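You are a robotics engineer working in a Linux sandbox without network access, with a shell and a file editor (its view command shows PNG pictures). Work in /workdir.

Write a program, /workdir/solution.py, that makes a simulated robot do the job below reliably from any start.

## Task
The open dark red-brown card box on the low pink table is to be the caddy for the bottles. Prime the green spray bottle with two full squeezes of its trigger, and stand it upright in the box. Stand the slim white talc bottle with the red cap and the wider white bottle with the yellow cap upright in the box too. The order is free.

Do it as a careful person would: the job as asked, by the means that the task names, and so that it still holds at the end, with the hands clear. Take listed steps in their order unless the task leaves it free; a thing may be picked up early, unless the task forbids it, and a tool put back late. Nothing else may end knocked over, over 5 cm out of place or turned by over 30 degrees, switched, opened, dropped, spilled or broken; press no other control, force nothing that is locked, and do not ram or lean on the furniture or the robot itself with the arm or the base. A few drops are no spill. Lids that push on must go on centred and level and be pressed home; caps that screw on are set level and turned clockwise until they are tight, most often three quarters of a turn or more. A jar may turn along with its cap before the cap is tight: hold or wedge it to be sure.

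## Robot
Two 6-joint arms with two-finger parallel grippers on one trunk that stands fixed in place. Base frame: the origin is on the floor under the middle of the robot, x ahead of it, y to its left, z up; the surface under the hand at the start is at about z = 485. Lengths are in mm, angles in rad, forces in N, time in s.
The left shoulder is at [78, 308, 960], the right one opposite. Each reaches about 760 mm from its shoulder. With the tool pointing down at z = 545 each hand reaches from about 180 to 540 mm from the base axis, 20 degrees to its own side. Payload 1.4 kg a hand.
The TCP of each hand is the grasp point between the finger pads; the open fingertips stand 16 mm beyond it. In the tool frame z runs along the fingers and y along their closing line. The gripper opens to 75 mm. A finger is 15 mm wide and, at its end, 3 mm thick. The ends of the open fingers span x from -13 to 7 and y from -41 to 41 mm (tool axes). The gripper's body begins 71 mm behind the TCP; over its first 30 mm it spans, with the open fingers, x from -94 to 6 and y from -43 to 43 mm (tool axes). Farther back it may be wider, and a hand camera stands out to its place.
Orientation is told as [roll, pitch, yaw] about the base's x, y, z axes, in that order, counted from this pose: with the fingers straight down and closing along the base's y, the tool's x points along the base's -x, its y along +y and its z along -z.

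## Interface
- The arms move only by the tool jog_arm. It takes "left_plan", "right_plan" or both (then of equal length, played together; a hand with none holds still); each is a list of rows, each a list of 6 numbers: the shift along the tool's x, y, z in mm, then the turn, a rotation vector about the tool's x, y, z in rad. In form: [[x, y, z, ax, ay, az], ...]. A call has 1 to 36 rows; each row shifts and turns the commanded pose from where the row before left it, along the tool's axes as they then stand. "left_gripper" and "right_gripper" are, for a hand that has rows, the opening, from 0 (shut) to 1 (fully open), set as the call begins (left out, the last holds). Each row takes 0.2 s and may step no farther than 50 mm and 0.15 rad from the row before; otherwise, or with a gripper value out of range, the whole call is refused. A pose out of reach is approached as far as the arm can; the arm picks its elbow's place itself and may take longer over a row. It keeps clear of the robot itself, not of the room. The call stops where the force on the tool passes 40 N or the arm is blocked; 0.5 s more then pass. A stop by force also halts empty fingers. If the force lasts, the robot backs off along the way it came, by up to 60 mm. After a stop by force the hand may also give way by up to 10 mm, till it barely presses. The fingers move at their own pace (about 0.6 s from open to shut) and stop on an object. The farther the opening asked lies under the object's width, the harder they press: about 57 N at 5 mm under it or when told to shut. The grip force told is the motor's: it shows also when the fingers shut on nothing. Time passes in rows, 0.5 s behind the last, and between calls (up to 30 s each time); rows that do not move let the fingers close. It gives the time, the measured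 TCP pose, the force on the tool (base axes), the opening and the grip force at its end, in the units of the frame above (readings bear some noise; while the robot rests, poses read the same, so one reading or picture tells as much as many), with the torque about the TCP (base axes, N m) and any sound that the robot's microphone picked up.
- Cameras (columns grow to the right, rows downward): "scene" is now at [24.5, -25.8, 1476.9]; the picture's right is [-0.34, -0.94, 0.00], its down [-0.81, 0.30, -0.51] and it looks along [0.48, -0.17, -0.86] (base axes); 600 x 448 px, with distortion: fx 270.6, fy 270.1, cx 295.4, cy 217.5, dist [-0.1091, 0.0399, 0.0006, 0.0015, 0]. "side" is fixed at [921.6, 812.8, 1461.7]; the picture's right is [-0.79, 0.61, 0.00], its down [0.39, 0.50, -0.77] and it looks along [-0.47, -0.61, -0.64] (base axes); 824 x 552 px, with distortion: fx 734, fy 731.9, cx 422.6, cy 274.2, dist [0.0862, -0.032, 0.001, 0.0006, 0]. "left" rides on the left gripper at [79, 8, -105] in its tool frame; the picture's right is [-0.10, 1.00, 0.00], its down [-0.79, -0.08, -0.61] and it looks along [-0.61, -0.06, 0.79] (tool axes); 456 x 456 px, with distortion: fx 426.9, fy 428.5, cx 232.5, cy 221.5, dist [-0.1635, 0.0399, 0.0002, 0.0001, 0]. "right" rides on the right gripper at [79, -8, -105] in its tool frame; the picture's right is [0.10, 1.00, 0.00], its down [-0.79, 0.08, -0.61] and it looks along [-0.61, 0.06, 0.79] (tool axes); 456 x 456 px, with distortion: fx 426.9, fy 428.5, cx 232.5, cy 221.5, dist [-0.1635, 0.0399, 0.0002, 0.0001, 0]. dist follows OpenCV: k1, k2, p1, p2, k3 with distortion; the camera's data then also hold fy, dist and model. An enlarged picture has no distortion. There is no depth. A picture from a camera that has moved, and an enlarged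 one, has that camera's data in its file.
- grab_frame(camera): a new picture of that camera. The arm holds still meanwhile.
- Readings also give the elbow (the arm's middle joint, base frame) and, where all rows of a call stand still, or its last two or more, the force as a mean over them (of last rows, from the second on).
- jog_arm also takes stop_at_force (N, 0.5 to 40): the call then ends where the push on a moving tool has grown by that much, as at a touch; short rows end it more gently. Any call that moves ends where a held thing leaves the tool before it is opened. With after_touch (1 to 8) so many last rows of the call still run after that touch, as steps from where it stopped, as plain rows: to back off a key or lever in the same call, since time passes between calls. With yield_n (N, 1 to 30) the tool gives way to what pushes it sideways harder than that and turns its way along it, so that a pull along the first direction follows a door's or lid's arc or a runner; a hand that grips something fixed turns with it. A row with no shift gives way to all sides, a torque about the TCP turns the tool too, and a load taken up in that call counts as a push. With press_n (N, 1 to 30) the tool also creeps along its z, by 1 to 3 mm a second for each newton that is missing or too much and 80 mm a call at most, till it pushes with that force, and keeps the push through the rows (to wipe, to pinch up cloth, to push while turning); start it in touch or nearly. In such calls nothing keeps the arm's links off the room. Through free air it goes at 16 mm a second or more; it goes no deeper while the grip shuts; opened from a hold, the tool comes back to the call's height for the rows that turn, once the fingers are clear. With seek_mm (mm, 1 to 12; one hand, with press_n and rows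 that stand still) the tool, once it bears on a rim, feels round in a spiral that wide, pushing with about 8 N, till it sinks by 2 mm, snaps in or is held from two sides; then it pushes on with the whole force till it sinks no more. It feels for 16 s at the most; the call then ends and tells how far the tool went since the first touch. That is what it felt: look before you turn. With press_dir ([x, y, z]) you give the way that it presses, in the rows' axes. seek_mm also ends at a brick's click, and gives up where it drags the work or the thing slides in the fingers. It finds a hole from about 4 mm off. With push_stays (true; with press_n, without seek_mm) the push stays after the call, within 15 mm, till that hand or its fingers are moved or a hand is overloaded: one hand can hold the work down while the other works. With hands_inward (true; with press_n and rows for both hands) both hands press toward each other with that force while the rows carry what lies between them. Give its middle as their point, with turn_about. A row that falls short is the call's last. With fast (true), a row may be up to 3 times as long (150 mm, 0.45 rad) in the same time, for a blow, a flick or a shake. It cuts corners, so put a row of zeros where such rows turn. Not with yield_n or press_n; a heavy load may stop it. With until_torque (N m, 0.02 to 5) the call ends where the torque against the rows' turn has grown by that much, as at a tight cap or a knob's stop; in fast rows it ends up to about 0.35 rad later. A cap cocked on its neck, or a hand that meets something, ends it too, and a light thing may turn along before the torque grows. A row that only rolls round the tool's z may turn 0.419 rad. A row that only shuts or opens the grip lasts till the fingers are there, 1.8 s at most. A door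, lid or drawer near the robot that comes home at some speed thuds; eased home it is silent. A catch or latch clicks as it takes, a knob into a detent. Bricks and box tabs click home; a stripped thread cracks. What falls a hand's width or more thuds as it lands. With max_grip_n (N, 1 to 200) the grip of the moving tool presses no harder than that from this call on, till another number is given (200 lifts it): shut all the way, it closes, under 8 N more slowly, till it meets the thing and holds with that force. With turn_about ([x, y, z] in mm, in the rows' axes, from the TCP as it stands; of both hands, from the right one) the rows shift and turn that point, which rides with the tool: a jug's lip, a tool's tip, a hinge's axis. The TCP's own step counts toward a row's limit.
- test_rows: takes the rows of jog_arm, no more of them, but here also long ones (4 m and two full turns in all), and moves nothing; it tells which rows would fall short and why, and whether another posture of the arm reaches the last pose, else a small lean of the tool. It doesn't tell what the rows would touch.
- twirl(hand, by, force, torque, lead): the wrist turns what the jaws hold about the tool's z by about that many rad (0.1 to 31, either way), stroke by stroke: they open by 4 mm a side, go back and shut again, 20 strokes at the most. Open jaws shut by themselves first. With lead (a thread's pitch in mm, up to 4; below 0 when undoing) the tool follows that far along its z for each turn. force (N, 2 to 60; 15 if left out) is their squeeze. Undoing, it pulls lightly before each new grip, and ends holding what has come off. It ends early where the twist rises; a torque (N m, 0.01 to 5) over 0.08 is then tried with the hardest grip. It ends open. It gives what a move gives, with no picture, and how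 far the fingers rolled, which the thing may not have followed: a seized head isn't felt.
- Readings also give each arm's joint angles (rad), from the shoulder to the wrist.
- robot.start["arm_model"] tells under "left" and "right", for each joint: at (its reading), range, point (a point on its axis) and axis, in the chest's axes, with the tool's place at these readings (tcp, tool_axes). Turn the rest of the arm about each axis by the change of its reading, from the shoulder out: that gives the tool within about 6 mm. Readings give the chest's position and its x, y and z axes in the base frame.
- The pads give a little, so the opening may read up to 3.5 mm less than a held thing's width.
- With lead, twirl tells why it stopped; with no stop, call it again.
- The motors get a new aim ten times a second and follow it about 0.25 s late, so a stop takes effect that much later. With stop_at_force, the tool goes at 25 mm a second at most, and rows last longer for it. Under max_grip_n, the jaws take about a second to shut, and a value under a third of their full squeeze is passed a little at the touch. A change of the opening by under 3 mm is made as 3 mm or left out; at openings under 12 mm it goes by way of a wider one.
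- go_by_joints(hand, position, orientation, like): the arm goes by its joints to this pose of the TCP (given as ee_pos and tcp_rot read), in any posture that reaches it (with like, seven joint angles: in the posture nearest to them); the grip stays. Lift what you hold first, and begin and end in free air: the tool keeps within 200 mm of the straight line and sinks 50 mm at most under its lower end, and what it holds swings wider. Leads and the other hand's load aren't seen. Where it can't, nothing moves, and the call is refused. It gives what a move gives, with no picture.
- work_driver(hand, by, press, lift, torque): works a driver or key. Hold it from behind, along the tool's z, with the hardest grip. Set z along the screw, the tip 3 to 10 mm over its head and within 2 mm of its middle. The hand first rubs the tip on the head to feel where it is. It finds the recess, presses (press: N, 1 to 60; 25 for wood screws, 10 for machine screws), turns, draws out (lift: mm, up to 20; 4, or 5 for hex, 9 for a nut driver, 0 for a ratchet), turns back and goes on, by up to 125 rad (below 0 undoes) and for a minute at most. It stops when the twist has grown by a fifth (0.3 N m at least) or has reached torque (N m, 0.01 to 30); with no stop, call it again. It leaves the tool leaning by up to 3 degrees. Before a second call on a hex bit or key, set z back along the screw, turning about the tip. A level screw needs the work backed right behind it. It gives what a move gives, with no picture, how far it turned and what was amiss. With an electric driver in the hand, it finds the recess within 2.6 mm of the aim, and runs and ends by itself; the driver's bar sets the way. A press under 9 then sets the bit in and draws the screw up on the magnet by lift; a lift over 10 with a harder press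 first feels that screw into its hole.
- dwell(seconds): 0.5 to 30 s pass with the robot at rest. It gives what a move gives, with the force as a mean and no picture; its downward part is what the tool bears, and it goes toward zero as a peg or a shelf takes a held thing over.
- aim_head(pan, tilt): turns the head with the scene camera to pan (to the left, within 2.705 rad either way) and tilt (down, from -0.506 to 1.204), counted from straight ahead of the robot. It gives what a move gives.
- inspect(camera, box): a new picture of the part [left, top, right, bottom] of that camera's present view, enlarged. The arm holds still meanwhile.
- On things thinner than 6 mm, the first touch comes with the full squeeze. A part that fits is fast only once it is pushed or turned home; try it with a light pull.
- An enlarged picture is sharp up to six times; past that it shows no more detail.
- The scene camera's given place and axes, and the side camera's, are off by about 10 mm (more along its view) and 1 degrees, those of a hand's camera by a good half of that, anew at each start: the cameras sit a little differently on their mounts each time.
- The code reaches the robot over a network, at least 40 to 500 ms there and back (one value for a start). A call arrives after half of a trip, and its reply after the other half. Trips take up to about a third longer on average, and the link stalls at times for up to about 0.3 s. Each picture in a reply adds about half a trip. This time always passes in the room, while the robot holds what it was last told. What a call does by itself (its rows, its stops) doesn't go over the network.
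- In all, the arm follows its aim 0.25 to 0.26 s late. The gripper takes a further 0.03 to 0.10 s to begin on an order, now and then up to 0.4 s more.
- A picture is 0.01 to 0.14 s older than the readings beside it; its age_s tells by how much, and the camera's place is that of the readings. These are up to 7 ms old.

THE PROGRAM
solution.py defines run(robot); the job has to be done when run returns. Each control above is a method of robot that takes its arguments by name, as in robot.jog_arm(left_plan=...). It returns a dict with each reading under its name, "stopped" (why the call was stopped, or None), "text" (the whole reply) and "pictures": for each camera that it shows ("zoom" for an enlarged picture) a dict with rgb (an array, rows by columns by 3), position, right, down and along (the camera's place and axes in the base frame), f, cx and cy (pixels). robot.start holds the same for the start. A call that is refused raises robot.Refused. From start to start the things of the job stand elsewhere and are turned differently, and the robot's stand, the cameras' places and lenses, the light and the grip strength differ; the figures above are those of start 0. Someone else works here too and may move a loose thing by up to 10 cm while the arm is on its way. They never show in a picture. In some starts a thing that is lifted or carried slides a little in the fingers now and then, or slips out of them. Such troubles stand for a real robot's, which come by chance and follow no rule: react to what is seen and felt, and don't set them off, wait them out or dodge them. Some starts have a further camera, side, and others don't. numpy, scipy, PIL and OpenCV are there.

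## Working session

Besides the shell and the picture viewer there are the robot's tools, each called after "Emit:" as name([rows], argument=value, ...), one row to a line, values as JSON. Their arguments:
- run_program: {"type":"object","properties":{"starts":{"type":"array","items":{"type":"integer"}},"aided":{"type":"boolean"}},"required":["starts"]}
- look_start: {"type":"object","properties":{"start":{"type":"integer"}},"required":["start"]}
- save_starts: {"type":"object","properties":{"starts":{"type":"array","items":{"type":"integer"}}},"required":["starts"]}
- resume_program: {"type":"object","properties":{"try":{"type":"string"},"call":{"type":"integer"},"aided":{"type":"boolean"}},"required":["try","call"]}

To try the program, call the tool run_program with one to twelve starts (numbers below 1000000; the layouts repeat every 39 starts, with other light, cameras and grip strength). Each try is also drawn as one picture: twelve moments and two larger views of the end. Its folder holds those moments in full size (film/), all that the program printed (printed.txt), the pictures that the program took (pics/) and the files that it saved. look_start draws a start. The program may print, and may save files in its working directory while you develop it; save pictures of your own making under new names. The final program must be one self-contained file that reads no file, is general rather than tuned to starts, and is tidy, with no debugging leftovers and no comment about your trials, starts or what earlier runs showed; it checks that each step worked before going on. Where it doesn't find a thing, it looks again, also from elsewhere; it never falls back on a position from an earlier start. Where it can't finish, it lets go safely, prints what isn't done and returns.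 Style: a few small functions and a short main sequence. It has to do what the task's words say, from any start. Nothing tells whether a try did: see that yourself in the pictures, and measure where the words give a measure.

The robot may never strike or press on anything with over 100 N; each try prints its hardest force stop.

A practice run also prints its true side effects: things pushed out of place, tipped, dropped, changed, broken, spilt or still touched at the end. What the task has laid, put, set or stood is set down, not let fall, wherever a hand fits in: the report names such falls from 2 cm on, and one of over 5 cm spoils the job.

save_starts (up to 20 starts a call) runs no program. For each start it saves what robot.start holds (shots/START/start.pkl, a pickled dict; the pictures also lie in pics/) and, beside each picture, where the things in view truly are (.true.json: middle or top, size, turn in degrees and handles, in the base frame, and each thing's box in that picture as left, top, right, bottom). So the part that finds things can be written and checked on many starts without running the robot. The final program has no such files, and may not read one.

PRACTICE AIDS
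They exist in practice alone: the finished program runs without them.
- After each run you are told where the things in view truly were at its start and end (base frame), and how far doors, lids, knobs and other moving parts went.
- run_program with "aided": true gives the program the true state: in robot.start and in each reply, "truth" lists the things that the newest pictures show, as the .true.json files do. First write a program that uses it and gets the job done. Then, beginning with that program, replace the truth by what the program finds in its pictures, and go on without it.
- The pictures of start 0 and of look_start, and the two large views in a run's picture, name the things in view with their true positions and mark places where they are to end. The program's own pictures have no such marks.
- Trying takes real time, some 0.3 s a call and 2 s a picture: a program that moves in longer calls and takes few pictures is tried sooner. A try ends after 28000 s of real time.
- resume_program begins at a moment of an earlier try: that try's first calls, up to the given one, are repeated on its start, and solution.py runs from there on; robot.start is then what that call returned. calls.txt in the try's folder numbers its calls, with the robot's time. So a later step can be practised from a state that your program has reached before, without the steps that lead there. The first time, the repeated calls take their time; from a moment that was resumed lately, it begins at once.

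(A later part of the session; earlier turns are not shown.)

```bash
cd /workdir && cat src/plan.py
```

```text
# ---------------------------------------------------------------- choosing grasps, places and paths

# Upright prisms with rounded corners: middle x and z, half sizes, corner radius.
BULK = {
    "talc": [(0, 55, 0, 0, 55, 15)],
    "wide": [(0, 52, 0, 0, 52, 24), (0, 120, 0, 0, 16, 14)],
    "spray": [(0, 60, 14.5, 0, 60, 26), (-8, 170, 36, 0, 55, 14)],
    "box": [(0, 25, 74, 81.5, 25, 1)],
    "flask": [(0, 117, 0, 0, 117, 36)],
    "posy": [(0, 160, 0, 0, 42, 85), (0, 110, 0, 0, 110, 58)],
    "trunk": [(0, 860, 140, 410, 33, 10), (0, 420, 110, 380, 420, 10)],
    "shoulder": [(0, 130, 0, 0, 200, 75)],
    "other arm": [(-100, 200, 120, 0, 220, 110)],
}
# Balls (x, y, z, radius) that cover a shut finger, the rest of the hand, and each bottle below the fingers.
FINGER_BALLS = np.array([(0, 1.5, 10, 6), (-4, 1.5, -4, 8), (-2, 4, -24, 8), (-26, 3, -22, 8), (-4, 11, -48, 11),
                         (-30, 10, -46, 12), (-58, 5, -48, 11), (-45, 8, -72, 16), (-10, 8, -72, 15)])
BODY_BALLS = np.array([(x, y, -86, 17) for x in (-79, -9) for y in (-28, 0, 28)] + [
    (-44, 0, -112, 40), (-44, 0, -166, 44), (15, 0, -128, 22), (52, 0, -125, 22), (88, 0, -116, 28)], float)
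BALLS = {"talc": np.array([(0, 0, z, 15) for z in (12, 40, 66, 96)], float),
         "wide": np.array([(0, 0, z, 24) for z in (20, 50, 80)], float),
         "spray": np.array([(x, 0, z, 26) for z in (22, 66) for x in (-15, 15)] + [(0, 0, 125, 22), (-40, 0, 185, 20)], float)}
BOX_INSIDE, BOX_FLOOR, BOX_RIM = np.array([72.0, 79.5]), 4.0, 50.0
AMPLE = np.array([0.1, 0.1, 0.15, 0.06, 0.1, 0.1])
CAMERA = np.array([79.0, 0.0, -105.0])
STAND_OFF = 100
TOO_DEAR = 60

Grasp = namedtuple("Grasp", "pose away width opening cost")
Step = namedtuple("Step", "action name hand grasp place")


def distance_to(name, T, points):
    x, y, z = np.tensordot(T[:3, :3].T, points - T[:3, 3], (1, -1))
    return np.min([np.maximum(np.hypot(np.maximum(abs(x - mid_x) - half_x, 0), np.maximum(abs(y) - half_y, 0)) - radius,
                              abs(z - mid_z) - half_z) for mid_x, mid_z, half_x, half_y, half_z, radius in BULK[name]], 0)


def penalty(margin, ample):
    """1 for an ample margin, growing steeply as it shrinks."""
    return (ample / np.maximum(margin, ample / 100)) ** 2


def grasps(height, width, opening, tilts, headings=(0,), x=0, short=0, slant=0, cost=0):
    """Ways to put the pads on a point of a thing, with the tool's pose told in the thing's frame."""
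    return [Grasp(pose([x, 0, height], tool_axes(*np.radians([heading, tilt]))) @ pose([5, 0, -short]),
                  np.array([slant, 0, -1]), width, opening, cost + (abs(tilt - 18) / 60) ** 2) for heading in headings for tilt in tilts]


TILTS, LOW_TILTS, SIDE_TILTS = (-60, -45, -30, -15, 0, 15, 30, 40, 50, 60, 70), (30, 40, 50, 60, 70, 80), (-75, -55, 78, 90)
GRASPS = {
    "talc": grasps(86, 30, 58, TILTS) + grasps(99, 30, 58, LOW_TILTS, short=3, cost=2),
    "wide": grasps(79, 45, 75, TILTS) + grasps(126, 28, 58, LOW_TILTS, short=3, cost=2),
    "spray": grasps(210, 22, 75, TILTS, (0, 180), slant=0.6) + grasps(148, 28, 48, (67, *SIDE_TILTS), (90, -90), short=7, cost=4),
}
PINCHES = grasps(159, 62, 75, SIDE_TILTS, (90, -90), x=-14.5, short=7)
SPINS = {name: pose(rotation=about("z", np.radians(np.arange(0, 360, step))))
         for name, step in (("talc", 10), ("wide", 10), ("spray", 360))}


class Layout:
    """The things on the table. It puts a cost on poses of the hands among them: the less room, the dearer."""

    def __init__(self, hands, things, spots):
        self.hands, self.things, self.spots = hands, things, np.array(spots)
        self.fence = ConvexHull([(0, 0), (100, 150), (100, -300), *spots]).equations

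    def clearance(self, hand, q, opening, ignore=None, carried=()):
        """The least gap between the arm and the things, the robot itself or the unknown room round the table."""
        finger = FINGER_BALLS + [0, opening / 2, 0, 0]
        balls = np.array([*finger, *finger * [1, -1, 1, 1], *BODY_BALLS, *carried])
        elbow, wrist, _ = arm_joints(hand.side, q)
        forearm = wrist[:, None] + np.array([[0], [0.25], [0.5]]) * (elbow - wrist)[:, None]
        points = np.concatenate([apply(hand.tool(q), balls[:, :3]), forearm], 1)
        other = next(other for other in self.hands if other is not hand)
        solids = {**self.things, "trunk": np.eye(4), "shoulder": pose(BASE[hand.side]), "other arm": pose(other.rest[:3, 3])}
        inside = 125 - (points[..., :2] @ self.fence[:, :2].T + self.fence[:, 2]).max(-1)
        gaps = [points[..., 2] - TABLE, np.maximum(inside, points[..., 2] - TABLE - 320)]
        gaps += [distance_to(name, T, points) for name, T in solids.items() if name != ignore]
        return (np.min(gaps, 0) - np.r_[balls[:, 3], 42, 38, 38]).min(-1)

    def cost(self, hand, stages, ignore=None, carried=(), ample=18):
        """The cost of the worst of some stages, each an array of poses with the fingers' opening there."""
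        joints = [hand.joints(poses) for poses, _ in stages]
        strain = np.max([penalty(np.minimum(q - LOW, HIGH - q), AMPLE).max(-1) for q in joints], 0)
        crowding = np.zeros_like(strain)
        for q, (_, opening) in zip(joints, stages):
            able = strain + crowding < TOO_DEAR
            crowding[able] = np.maximum(crowding[able], penalty(self.clearance(hand, q[able], opening, ignore, carried), ample))
        return strain + crowding + 0.15 * (joints[0][..., 4:] ** 2).sum(-1)

    def grasp_cost(self, hand, name, grasp, poses):
        """The cost of coming to these poses along the fingers, and of rising from them with the bottle."""
        stages = [(poses @ pose(grasp.away * back), grasp.opening) for back in (0, STAND_OFF / 2, STAND_OFF)]
        return self.cost(hand, stages + [(pose(70 * UP) @ poses, grasp.width)], name)

    def grasp_costs(self, name, places, choice):
        """By place, hand, grasp and the thing's spin about its axis."""
        spun = places[:, None] @ SPINS[name]
        return np.array([[self.grasp_cost(hand, name, grasp, spun @ grasp.pose) + grasp.cost for grasp in choice]
                         for hand in self.hands]).transpose(2, 0, 1, 3)

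    def viewpoint(self, hand, point, lowest=0):
        """A pose from which the hand's camera sees the point well, past the fingers and what they hold."""
        heading, tilt, distance, aside = grid(np.radians(np.arange(0, 360, 15)), np.radians(np.arange(-30, 61, 10)),
                                              np.arange(280, 600, 50), (-0.27, 0.27) if hand.load else (0,))
        axes = tool_axes(heading, tilt)
        seen = CAMERA + distance[:, None] * (np.array([-0.42, 0, 0.9]) + np.outer(aside, [0, 1, 0]))
        poses = pose(point - (axes @ seen[..., None])[..., 0], axes)
        cost = self.cost(hand, [(poses, 75)], None, hand.carried(), 50) + (distance / 250) ** 2 + (tilt / 0.8) ** 2
        sight_line = point + np.linspace(0.25, 1, 12)[:, None, None] * (apply(poses, CAMERA[None])[:, 0] - point)
        for name, T in {**self.things, "trunk": np.eye(4)}.items():
            cost += 4 * (1 - distance_to(name, T, sight_line).min(0) / 50).clip(0, 2) * (norm(T[:2, 3] - point[:2]) > 20)
        lean = np.arccos(np.clip((poses @ hand.hold)[:, 2, 2], -1, 1)) if hand.load else 0
        return poses[np.argmin(cost + 12 * lean ** 2 + np.maximum(lowest - poses[:, 2, 3], 0))]

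    def way(self, hand, goal):
        """Paths of joint angles to the goal: up, across and down, no higher than there is need."""
        start, ways = hand.pose, []
        for level in np.arange(min(start[2, 3], goal[2, 3]), 980, 30):
            above_start, above_goal = (pose(UP * max(level - T[2, 3], 0)) @ T for T in (start, goal))
            rise, sink = hand.line(start, above_start), hand.line(above_goal, goal)
            paths = rise, hand.sweep(rise[-1], sink[0]), sink
            room = np.array([self.clearance(hand, path[::4], 75, None, hand.carried()).min() for path in paths])
            ways.append((penalty(room, np.array([12, 40, 12])).clip(0, [30, 1e4, 30]).sum() + level / 100, paths))
        return min(ways, key=lambda way: way[0])[1]

    def gaps(self, name, places, ignore):
        """The least gap between a bottle at each of the places and the other things."""
        points = apply(places, BALLS[name][:, :3])
        gaps = [distance_to(other, T, points) - BALLS[name][:, 3] for other, T in self.things.items() if other not in ignore]
        return np.min(gaps, (0, 2), initial=500) if gaps else np.full(len(places), 500)

    def slots(self, name, last):
        """Places in the box and their costs; all but the last bottle keep near the walls."""
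        radius = BALLS[name][0, 3]
        x, y, yaw = grid(*np.outer(BOX_INSIDE - radius - 14, np.linspace(-1, 1, 9 if name == "spray" else 5)),
                         np.radians(np.arange(0, 360, 22.5 if name == "spray" else 360)))
        places = pose(np.c_[x, y, BOX_FLOOR + 0 * x], about("z", yaw))
        walls = (BOX_INSIDE - np.abs(apply(places, BALLS[name][:2, :3])[..., :2])).min(1) - radius
        places = self.things["box"] @ places
        cost = penalty(walls.min(1), 18) + penalty(self.gaps(name, places, [name, "box"]), 18)
        cost += 0 if last else walls.sum(1) / 12
        return places[cost < 12], cost[cost < 12]

    def stations(self, name):
        """Free places on the table, between where things stood, at which a bottle can be taken anew."""
        fence = ConvexHull(self.spots, qhull_options="QJ").equations
        x, y, yaw = grid(*(np.arange(low, high, 45) for low, high in zip(self.spots.min(0), self.spots.max(0))),
                         np.radians(np.arange(0, 360, 30 if name == "spray" else 360)))
        places = pose(np.c_[x, y, TABLE + 0 * x], about("z", yaw))
        places = places[((np.c_[x, y] @ fence[:, :2].T + fence[:, 2]).max(1) < -5) & (x > 290)]
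        cost = penalty(self.gaps(name, places, [name]), 35)
        return places[cost < 4], cost[cost < 4]

    def step(self, action, name, choice, costs, place=None):
        hand, index, spin = np.unravel_index(np.argmin(costs), costs.shape)
        grasp = choice[index]._replace(pose=SPINS[name][spin] @ choice[index].pose)
        return Step(action, name, self.hands[hand], grasp, place)

    def ways_in(self, name, last, to_prime):
        """The cheapest ways to get a bottle to some different slots: cost, slot and first step."""
        T, choice = self.things[name][None], GRASPS[name]
        slots, slot_cost = self.slots(name, last)
        take = self.grasp_costs(name, T, choice)[0]
        put = self.grasp_costs(name, slots, choice).min(-1) + slot_cost[:, None, None]
        pinch = self.grasp_costs(name, T, PINCHES)[0] if to_prime else np.zeros(1)
        direct = total = (take.min(-1) + put).min((1, 2)) + pinch.min()
        if direct.min(initial=np.inf) > 18:
            stations, cost = self.stations(name)
            pinch_there = self.grasp_costs(name, stations, PINCHES).min((1, 2, 3)) if to_prime else 0 * cost
            leave = self.grasp_costs(name, stations, choice).min(-1)
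            cost = cost + (take.min(-1) + leave).min((1, 2)) + np.minimum(pinch_there, pinch.min() + 1) + 4
            relay = cost + (leave + put[:, None]).min((2, 3))
            total = np.minimum(direct, relay.min(1, initial=np.inf))
        ways = []
        for slot in np.argsort(total):
            if total[slot] < TOO_DEAR and all(norm(slots[slot, :2, 3] - way[1][:2, 3]) > 45 for way in ways):
                via = np.argmin(relay[slot]) if total[slot] < direct[slot] else None
                if to_prime and (via is None or pinch.min() + 1 < pinch_there[via]):
                    step = self.step("prime", name, PINCHES, pinch)
                elif via is None:
                    step = self.step("stow", name, choice, take + put[slot, ..., None], inv(self.things["box"]) @ slots[slot])
                else:
                    step = self.step("shift", name, choice, take + leave[via, ..., None], stations[via])
                ways.append((total[slot], slots[slot], step))
        return ways[:1 if last else 4]

    def plan(self, names, to_prime, bound=np.inf):
        """The cost of a good order and arrangement for the bottles that are left, and its first step."""
        best = (min(bound, 2 * TOO_DEAR * len(names)), None)
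        for name in names:
            others = [other for other in names if other != name]
            for cost, slot, step in self.ways_in(name, not others, to_prime and name == "spray"):
                if cost + 3 * len(others) < best[0]:
                    after = Layout(self.hands, {**self.things, name: slot}, self.spots)
                    cost += after.plan(others, to_prime, best[0] - cost)[0]
                    best = (cost, step) if cost < best[0] - 1e-6 else best
                if best[1] and best[0] < 14 * len(names):
                    return best
        return best
```

```bash
cd /workdir && cat src/job.py src/debug.py t_fit.py vv.py
```

```text
# ---------------------------------------------------------------- the job

BOTTLES = ("wide", "talc", "spray")
SQUEEZES = 2
SEARCH_POINTS = [(220, -200), (190, -300), (240, 40), (380, -320), (300, 250), (500, -100), (550, 250)]
HOVER = pose(75 * UP)


class Job:
    def __init__(self, robot):
        self.robot, self.hands = robot, [Hand(robot, side) for side in BASE]
        self.things, self.spots, self.squeezes = {}, [], 0
        self.head_error, self.unsearched, self.last_pick = None, {"flask"}, None

    @property
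    def layout(self):
        return Layout(self.hands, self.things, self.spots)

    def travel(self, hand, goal):
        for path in self.layout.way(hand, goal):
            if np.ptp(path, axis=0).max() > 0.01:
                hand.follow(path, BRISK)
                hand.slide(hand.tool(path[-1]), within=6)

    def park(self, but=None):
        for hand in self.hands:
            if hand is not but and apart(hand.pose, hand.rest) > 50:
                self.travel(hand, hand.rest)

    def sees(self, hand, name, astray=5):
        """Whether the hand's camera finds the thing standing about where it should; if so, its pose is updated."""
        T = hand.sight(name, self.things[name], astray)
        if T is not None:
            self.things[name] = T
        return T is not None

    def finds(self, hand, name, astray=5):
        """The same, from a good viewpoint."""
        self.park(but=hand)
        self.travel(hand, self.layout.viewpoint(hand, centre_of(self.things[name], name)))
        return self.sees(hand, name, astray)

    def overview(self):
        """The head camera's view of the table, its place corrected by how large the box looks."""
        self.park()
        self.robot.aim_head(pan=0, tilt=1.15)
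        camera = self.robot.start["pictures"]["scene"]
        middle, half = np.array([camera["cx"], camera["cy"]]), camera["f"] * np.array([0.66, 0.49])
        box = np.r_[np.maximum(middle - half, 0), np.minimum(middle + half, camera["rgb"].shape[1::-1])]
        view = View(self.robot.inspect(camera="scene", box=box.astype(int).tolist())["pictures"]["zoom"])
        if self.head_error is None and (T := detect(view, "box")) is not None:
            self.head_error = (TABLE - T[2, 3]) / view.pose[2, 2]
        view.pose = view.pose @ pose([0, 0, self.head_error or 0])
        return view

    def note(self, view, names):
        """Enter those of the things that the view shows, and give their names."""
        found = {name: T for name in names if (T := locate(view, name)) is not None}
        for name, T in found.items():
            if name not in self.things or apart(self.things[name], T) > 12:
                self.things[name] = T
                self.spots.append(T[:2, 3])
        return set(found)

    def hand_for(self, y):
        return self.hands[int(y < 100)]

    def confirm(self, names):
        """Look at these things from near by, and forget those that aren't there."""
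        for name in sorted(names):
            if not self.finds(self.hand_for(self.things[name][1, 3]), name, astray=25):
                del self.things[name]

    def survey(self):
        """Map the table with the head camera, and with the hands' cameras where that doesn't do."""
        needed = {"box", *BOTTLES}
        seen = self.note(self.overview(), needed | {"posy"} | self.unsearched)
        for hand in self.hands:
            if hand.doubt is ERROR_SPREAD and "box" in seen:
                require(self.finds(hand, "box"), "the box isn't where it was")
        self.confirm(set(self.things) & (needed - seen | self.unsearched))
        for x, y in SEARCH_POINTS:
            if missing := (needed | self.unsearched) - set(self.things):
                hand = self.hand_for(y)
                self.park(but=hand)
                self.travel(hand, self.layout.viewpoint(hand, np.array([x, y, TABLE + 100]), TABLE + 350))
                self.confirm(self.note(hand.view(), missing))
        self.unsearched = set()

    def left_over(self):
        """The bottles that aren't known to stand in the box."""
        return [name for name in BOTTLES if name not in self.things or "box" not in self.things
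                or np.any(np.abs((inv(self.things["box"]) @ self.things[name])[:2, 3]) > BOX_INSIDE)]

    def next_step(self):
        names = [name for name in self.left_over() if name in self.things and "box" in self.things]
        return self.layout.plan(names, self.squeezes < SQUEEZES)[1]

    def approach(self, hand, name, grasp):
        """Come to within sight and a straight way of the grasp."""
        require(self.finds(hand, name), f"the {TITLES[name]} isn't where it was")
        poses = (self.things[name] @ grasp.pose)[None]
        require(self.layout.grasp_cost(hand, name, grasp, poses)[0] < TOO_DEAR, f"the {TITLES[name]} is out of reach that way")
        self.travel(hand, poses[0] @ pose(grasp.away * STAND_OFF))

    def close_in(self, hand, name, grasp, astray=5):
        """Bring the open fingers round the thing, looking at it on the way."""
        for back in (45, 0):
            require(self.sees(hand, name, astray), f"the {TITLES[name]} isn't where it was")
            if back:
                hand.grip(grasp.opening)
            goal = self.things[name] @ grasp.pose @ pose(grasp.away * back)
            hand.slide(goal, within=1.5)
            require(apart(hand.pose, goal) < 6, f"the hand doesn't get to the {TITLES[name]}")

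    def back_out(self, hand, away):
        hand.slide(hand.pose @ pose(away * STAND_OFF), within=8)
        hand.grip(75)

    def squeeze(self, hand):
        """Press the trigger home and let it go, in stages and with the finger behind the collar standing still."""
        tailward = np.sign(dot(hand.pose[:3, 1], self.things["spray"][:3, 0]))
        for gap, aside in ((63, 0), (56, 3), (50, 3), (0, 0)):
            hand.grip(gap, force=30, aside=aside * tailward)
        pressed = hand.gap
        for gap, aside in ((55, -3), (62, -3), (75, 0)):
            hand.grip(gap, aside=aside * tailward)
        require(40 < pressed < 55, f"the trigger wasn't pressed home: the fingers stopped {pressed:.0f} mm apart")

    def prime(self, step):
        self.approach(step.hand, "spray", step.grasp)
        while self.squeezes < SQUEEZES:
            self.close_in(step.hand, "spray", step.grasp, astray=10 if self.squeezes else 5)
            self.squeeze(step.hand)
            self.squeezes += 1
            self.back_out(step.hand, step.grasp.away)

    def pick(self, hand, name, grasp):
        self.approach(hand, name, grasp)
        self.close_in(hand, name, grasp)
        hand.grip(0)
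        require(abs(hand.gap - grasp.width) < 6, f"the fingers didn't get the {TITLES[name]}")
        hand.load, hand.hold, self.last_pick = name, inv(grasp.pose), (grasp, self.things.pop(name))
        hand.slide(HOVER @ hand.pose, within=8)

    def hover(self, hand, grasp, place):
        """Carry the bottle to above the place, turned as suits the arm best, and give the place so turned."""
        places = place @ SPINS[hand.load]
        costs = self.layout.grasp_cost(hand, hand.load, grasp, places @ grasp.pose)
        require(costs.min() < 2 * TOO_DEAR, f"there is no room to put the {TITLES[hand.load]} down")
        self.travel(hand, HOVER @ places[np.argmin(costs)] @ grasp.pose)
        return places[np.argmin(costs)]

    def set_down(self, hand, grasp, place):
        name = hand.load
        hand.slide(HOVER @ place @ grasp.pose)
        require(-15 < hand.lower(place @ grasp.pose) < 25, f"the {TITLES[name]} didn't come down where it should")
        hand.grip(grasp.opening)
        hand.load, self.things[name] = None, place
        self.back_out(hand, grasp.away)
        require(self.sees(hand, name, astray=8), f"the {TITLES[name]} doesn't stand where it was put")

    def shift(self, step):
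        self.pick(step.hand, step.name, step.grasp)
        self.set_down(step.hand, step.grasp, self.hover(step.hand, step.grasp, step.place))

    def stow(self, step):
        hand = step.hand
        self.pick(hand, step.name, step.grasp)
        for _ in range(2):
            require(self.finds(hand, "box"), "the box isn't where it was")
            slot = inv(self.things["box"]) @ self.hover(hand, step.grasp, self.things["box"] @ step.place)
            if self.sees(hand, "box", astray=3):
                break
        self.set_down(hand, step.grasp, self.things["box"] @ slot)

    def let_go(self):
        """Put a held bottle back where it came from, and draw the hands away from the things."""
        for hand in self.hands:
            if hand.load and hand.gap > 12:
                grasp, origin = self.last_pick
                self.travel(hand, HOVER @ origin @ grasp.pose)
                self.set_down(hand, grasp, origin)
            elif hand.pose[2, 3] < TABLE + 300:
                hand.grip(75)
                self.back_out(hand, -UP)
            hand.load = None
            hand.grip(75)


def run(robot):
    job = Job(robot)
    for _ in range(20):
        try:
            job.let_go()
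            job.survey()
            step = job.next_step()
            if step is None:
                break
            getattr(job, step.action)(step)
        except (Trouble, robot.Refused) as trouble:
            print(trouble)
    job.park()
    print("not done:", job.left_over())


# ======== development only
import pickle,time
np.set_printoptions(suppress=True,linewidth=200,precision=1)
_N={'talc':'talc bottle','wide':'micellar water bottle','box':'keepsake box','spray':'water spray bottle','flask':'vacuum flask','posy':'white silk posy'}
class _D: n=0;truth={};t=0;pics=[];calls=0;last=None;trig=None
def _log(*a): open('log.txt','a').write('%4d %5.0f '%(_D.calls,_D.t)+' '.join(str(x) for x in a)+'\n')
def _draw(v,items,tag):
    im=(255*(v.rgb/255.)**.75).astype(np.uint8)
    for n,T,c in items:
        if n in SHAPES:
            for parts in SHAPES[n].values():
                for p in parts: cv2.polylines(im,[(outline(v,T,p)*16).round().clip(-1e6,1e6).astype(np.int32)],True,c,1,cv2.LINE_AA,4)
        else: cv2.polylines(im,[(outline(v,T,rings((165,80)))*16).round().astype(np.int32)],True,c,1,cv2.LINE_AA,4)
    _D.n+=1;cv2.putText(im,'%d %s'%(_D.n,tag),(4,16),0,.5,(255,255,0),1)
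    cv2.imwrite('v%02d.jpg'%_D.n,im[...,::-1])
class _Robot:
    def __init__(s,r): s.r=r;s.start=r.start;s.Refused=r.Refused
    def __getattr__(s,k):
        def f(**a):
            r=getattr(s.r,k)(**a);_D.calls+=1;_D.t=r.get('t',_D.t) or _D.t
            if k=='jog_arm': _D.last=r
            for t in r.get('truth') or []: _D.truth[t['name']]=t
            if r.get('stopped'): _log('STOPPED',r['stopped'][:90],[(s,r[s+'_ee_pos'],r[s+'_finger_gap']) for s in BASE],[l for l in r['text'].split('\n') if 'sound' in l or 'thud' in l])
            elif 'thud' in r['text'] or 'short' in r['text'] or 'sound' in r['text']: _log('TEXT',[l for l in r['text'].split('\n') if 'thud' in l or 'short' in l or 'sound' in l])
            if r.get('pictures'): _D.pic=list(r['pictures'].values())[0]
            return r
        return f
def _wrap(cls,name):
    def deco(g):
        f=getattr(cls,name);setattr(cls,name,lambda *a,**k:g(f,*a,**k))
    return deco
_fit=fit
def fit(view,name,T,spread,shift):
    out=_fit(view,name,T,spread,shift);_D.fit=(view,name,T,spread,out);return out
def _err(n,T):
    t=_D.truth.get(_N[n])
    if not t: return ''
    c=(T@pose([-8.3,0,0]) if n=='spray' else T)[:2,3]
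    return 'err %s'%(c-t['centre'][:2])+(' yaw %.0f'%((np.degrees(np.arctan2(T[1,0],T[0,0]))-t['yaw']+90)%180-90) if n in YAW_SEEDS else '')
@_wrap(Hand,'sight')
def _(f,h,name,T,*a,**k):
    R=f(h,name,T,*a,**k)
    v,n,T0,S,(T1,x,c,q)=_D.fit
    _draw(v,[(name,T0,(255,0,255)),(name,T1,(0,255,255))],'%s %s q%.2f'%(h.side,name,q))
    pickle.dump((_D.pic,v.pose,name,T0,S,h.gap,h.load),open('s%02d.pkl'%_D.n,'wb'))
    _log(' sight',_D.n,h.side[0],name,'UNSEEN' if R is None else '','q %.2f m %.1f'%(q,x@inv(S)@x),x[:3],np.degrees(x[3:]),'E',np.degrees(h.error[:6]),h.error[6:],_err(name,T if R is None else R))
    return R
@_wrap(Job,'note')
def _(f,j,view,names):
    r=f(j,view,names)
    new={n:j.things[n] for n in sorted(r)}
    _draw(view,[(n,T,(0,255,255)) for n,T in new.items()],'note')
    pickle.dump((_D.pic,view.pose,dict(_D.truth)),open('n%02d.pkl'%_D.n,'wb'))
    _log('note',_D.n,*['|%s %s %s'%(n,T[:2,3].round(),_err(n,T)) for n,T in new.items()],'MISSING' if len(new)<len(names) else '',[n for n in names if n not in new])
    return r
def _desc(h,T):
    return '%s t%.0f h%.0f z%.0f'%(h.side[0],np.degrees(np.arctan2(-T[2,0],-T[2,2])),np.degrees((np.arctan2(-T[0,1],T[1,1])-np.arctan2(*(T[:3,3]-BASE[h.side])[1::-1])+np.pi)%(2*np.pi)-np.pi),T[2,3]-TABLE)
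@_wrap(Job,'next_step')
def _(f,j):
    st=f(j)
    _log('STEP',st and '%s %s %s'%(st.action,st.name,_desc(st.hand,j.things[st.name]@st.grasp.pose)));return st
@_wrap(Job,'close_in')
def _(f,j,h,name,g,**k):
    f(j,h,name,g,**k)
    _log(' at',step_between(j.things[name]@g.pose,h.pose)[:3]);_draw(_raw(h),[(name,j.things[name],(0,255,255))],'at')
def _raw(h):
    v=View(h.robot.grab_frame(camera=h.side)['pictures'][h.side]);v.pose=h.pose@h.mount@h.camera;return v
@_wrap(Hand,'grip')
def _(f,h,gap,*a,**k):
    f(h,gap,*a,**k)
    if gap==0:
        _draw(_raw(h),[],'shut %.1f'%h.gap)
        _log(' grip',h.gap,_D.last[h.side+'_gripper_force'],'trig',_D.truth.get('water spray bottle trigger',{}).get('now'))
@_wrap(Hand,'lower')
def _(f,h,goal,*a,**k):
    tr=[];fo=h.follow
    def g(*a): fo(*a);tr.append('%.0f/%.0f'%(h.pose[2,3]-goal[2,3],_D.last[h.side+'_wrist_force'][2]))
    h.follow=g
    try: r=f(h,goal,*a,**k)
    finally: del h.follow;_log(' lower',_desc(h,goal),*tr,'xy',(h.pose-goal)[:2,3],'gap',h.gap)
    _draw(_raw(h),[],'down');return r
_require=require
def require(c,m):
    if not c: _log('TROUBLE',m)
    _require(c,m)
_run=run
def run(robot):
    _run(_Robot(robot));_log('END')
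import sys,time,glob,pickle,re
exec(''.join(open(f'src/{n}.py').read() for n in('kin','cam','vis')))
from mont import mont
np.set_printoptions(suppress=True,linewidth=200,precision=1)
JAW=np.vstack([FINGER,[[-80,37.5,-71],[5.5,37.5,-71],[5.5,62,-71]]])
def load(f):
    pic,vp,name,T0,S,gap,ld=pickle.load(open(f,'rb'))[:7];v=View(pic);v.pose=vp
    side=open(f.rsplit('/',1)[0]+'/log.txt').read();side=re.search(r'sight %d (\w)'%int(f.rsplit('/s',1)[1][:-4]),side)[1]
    cam=CAMS[side];tool=vp@inv(cam)
    for m in (1,-1): fill(v.hidden,v,apply(tool,(JAW-[0,(75-gap)/2,0])*[1,m,1]))
    v.hidden[400:]=1
    v.hidden=grow(v.hidden,7)
    return v,name,T0,S
st=pickle.load(open('shots/0/start.pkl','rb'));CAMS={s[0]:inv(read_pose(st,s))@View(st['pictures'][s]).pose for s in BASE}
def show(v,name,T,tag,T0=None):
    im=(255*(v.rgb/255.)**.75).astype(np.uint8);im=cv2.resize(im,None,fx=2,fy=2)
    for TT,c in ((T0,(255,0,255)),(T,(0,255,255))):
        if TT is not None:
            for p in v.project(rim(v,name,TT)[0]): cv2.circle(im,tuple((2*p+.5).round().astype(int).tolist()),2 if TT is T else 1,c,-1)
    cv2.putText(im,tag,(4,36),0,1.1,(255,255,0),2);return im
if __name__=='__main__':
    ims=[]
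    for a in sys.argv[2:]:
        r,s,idx=a.split(':')
        for i in eval('[%s]'%idx):
            v,name,T0,S=load('runs/%03d_start%s/s%02d.pkl'%(int(r),s,i));t=time.time();F=track(v,name,T0,S)
            print(a[:6],i,name,'q %.2f m %.1f'%(F.match,F.move@inv(S)@F.move),F.move[:3],np.degrees(F.move[3:]),'%.2fs'%(time.time()-t))
            ims.append(show(v,name,F.pose,'%s %d q%.2f'%(s,i,F.match),T0))
    w=int(sys.argv[1]);mont(ims,'pics/z.png',1800//w,w)
import sys,glob
from mont import mont
w=int(sys.argv[1]);fs=[]
for a in sys.argv[2:]:
    r,s,idx=a.split(':')
    for i in eval('[%s]'%idx.replace('-',',')) if '-' not in idx else range(int(idx.split('-')[0]),int(idx.split('-')[1])+1):
        fs+=glob.glob('runs/%03d_start%s/v%02d.jpg'%(int(r),s,i))
mont(fs,'pics/z.png',max(1,min(len(fs),1800//w)),w)
```

```bash
cd /workdir; ls runs | tail -20; cat dump.py t_det.py t_plan.py mont.py
```

```text
006_start14
007_start0
007_start17
007_start20
007_start25
007_start4
007_start5
007_start7
007_start8
008_start0
009_start0
010_start38
010_start6
011_start1
011_start12
011_start22
011_start4
011_start6
011_start7
012_start0
import json,pickle,glob,sys
import numpy as np
def truth(s):
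    T={}
    for f in glob.glob(f'shots/{s}/pics/*.true.json'):
        for t in json.load(open(f))['things']: T[t['name']]=t
    return T
if __name__=='__main__':
  for s in range(40):
    try: st=pickle.load(open(f'shots/{s}/start.pkl','rb'))
    except Exception as e: print(s,e); continue
    T=truth(s)
    print('---',s,list(st['pictures']),st['left_ee_pos'],st['right_ee_pos'],st.get('chest position'),st.get('head pan, tilt'))
    for n,t in T.items():
        if n in('lid','talc bottle cap','gift case','flask cap'):continue
        print('    ',n,t.get('centre'),t.get('size'),t.get('yaw'), t.get('handles',''))
exec(open('t_plan.py').read().split("if __name__")[0])
import glob
for f in sorted(glob.glob('runs/007*/d.pkl')):
    st,T,log,pics,sc=pickle.load(open(f,'rb'));v=View(sc);out=f[14:-6].rjust(2)
    B=detect(v,'box');e=(TABLE-B[2,3])/v.pose[2,2];v.pose=v.pose@pose([0,0,e]);out+=' %4.0f'%e
    for n in NAMES:
        P=locate(v,n)
        if P is None: out+=' |%s --      '%n[0]; continue
        R=tpose(T,n);d=(P-R)[:2,3];y=np.degrees(step_between(R,P)[5]);y=(y+90)%180-90 if n=='box' else y
        out+=' |%s %4.0f %4.0f %s'%(n[0],*d,'%3.0f'%y if n in YAW_SEEDS else '')
    print(out)
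import sys,time
exec(''.join(open(f'src/{n}.py').read() for n in('kin','cam','vis','hand','plan')))
import pickle
from dump import truth
np.set_printoptions(suppress=True,linewidth=200,precision=1)
NAMES={'talc':'talc bottle','wide':'micellar water bottle','box':'keepsake box','spray':'water spray bottle','flask':'vacuum flask','posy':'white silk posy'}
def tpose(T,n):
    if NAMES[n] not in T: return tpose(T,'posy')@pose([-99,167,0])
    t=T[NAMES[n]];P=pose([*t['centre'][:2],TABLE],turn(UP*np.radians(t['yaw'])))
    return P@pose([8.3,0,0]) if n=='spray' else P
class R: start=pickle.load(open('shots/0/start.pkl','rb'))
hands=[Hand(R,s) for s in BASE]
def desc(h,T):
    return '%s t%.0f h%.0f z%.0f'%(h.side[0],np.degrees(np.arctan2(-T[2,0],-T[2,2])),np.degrees((np.arctan2(-T[0,1],T[1,1])-np.arctan2(*(T[:3,3]-BASE[h.side])[1::-1])+np.pi)%(2*np.pi)-np.pi),T[2,3]-TABLE)
def simulate(things,o):
    spots=[tuple(t[:2,3]) for t in things.values()]
    todo=['wide','talc','spray'];primed=False;t0=time.time()
    for it in range(8):
        if not todo: break
        P=Layout(hands,things,spots)
        c,st=P.plan(todo,not primed)
        if st is None: o+=' FAIL';break
        sk=st.grasp.opening==50
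        o+=' |%.0f %s %s %s%s'%(c,st.action,st.name[0],desc(st.hand,things[st.name]@st.grasp.pose),' NECK' if sk else '')
        if st.action=='prime': primed=True
        elif st.action=='shift': things[st.name]=st.place
        else: things[st.name]=things['box']@st.place;todo.remove(st.name)
    print(o,'%.0fs'%(time.time()-t0),flush=True)
if __name__=='__main__':
  for s in eval(sys.argv[1]):
    T=truth(s);simulate({n:tpose(T,n) for n in NAMES},'%2d'%s)
import numpy as np,sys
from PIL import Image
def mont(ims,out,cols=3,w=None):
    ims=[Image.fromarray(i) if isinstance(i,np.ndarray) else Image.open(i).convert('RGB') for i in ims]
    if w: ims=[i.resize((w,int(i.height*w/i.width)),Image.LANCZOS) for i in ims]
    W=max(i.width for i in ims);H=max(i.height for i in ims)
    M=Image.new('RGB',(W*min(cols,len(ims)),H*((len(ims)+cols-1)//cols)))
    for k,i in enumerate(ims): M.paste(i,((k%cols)*W,(k//cols)*H))
    M.save(out)
if __name__=='__main__':
    mont(sys.argv[4:],sys.argv[1],int(sys.argv[2]),int(sys.argv[3]))
```

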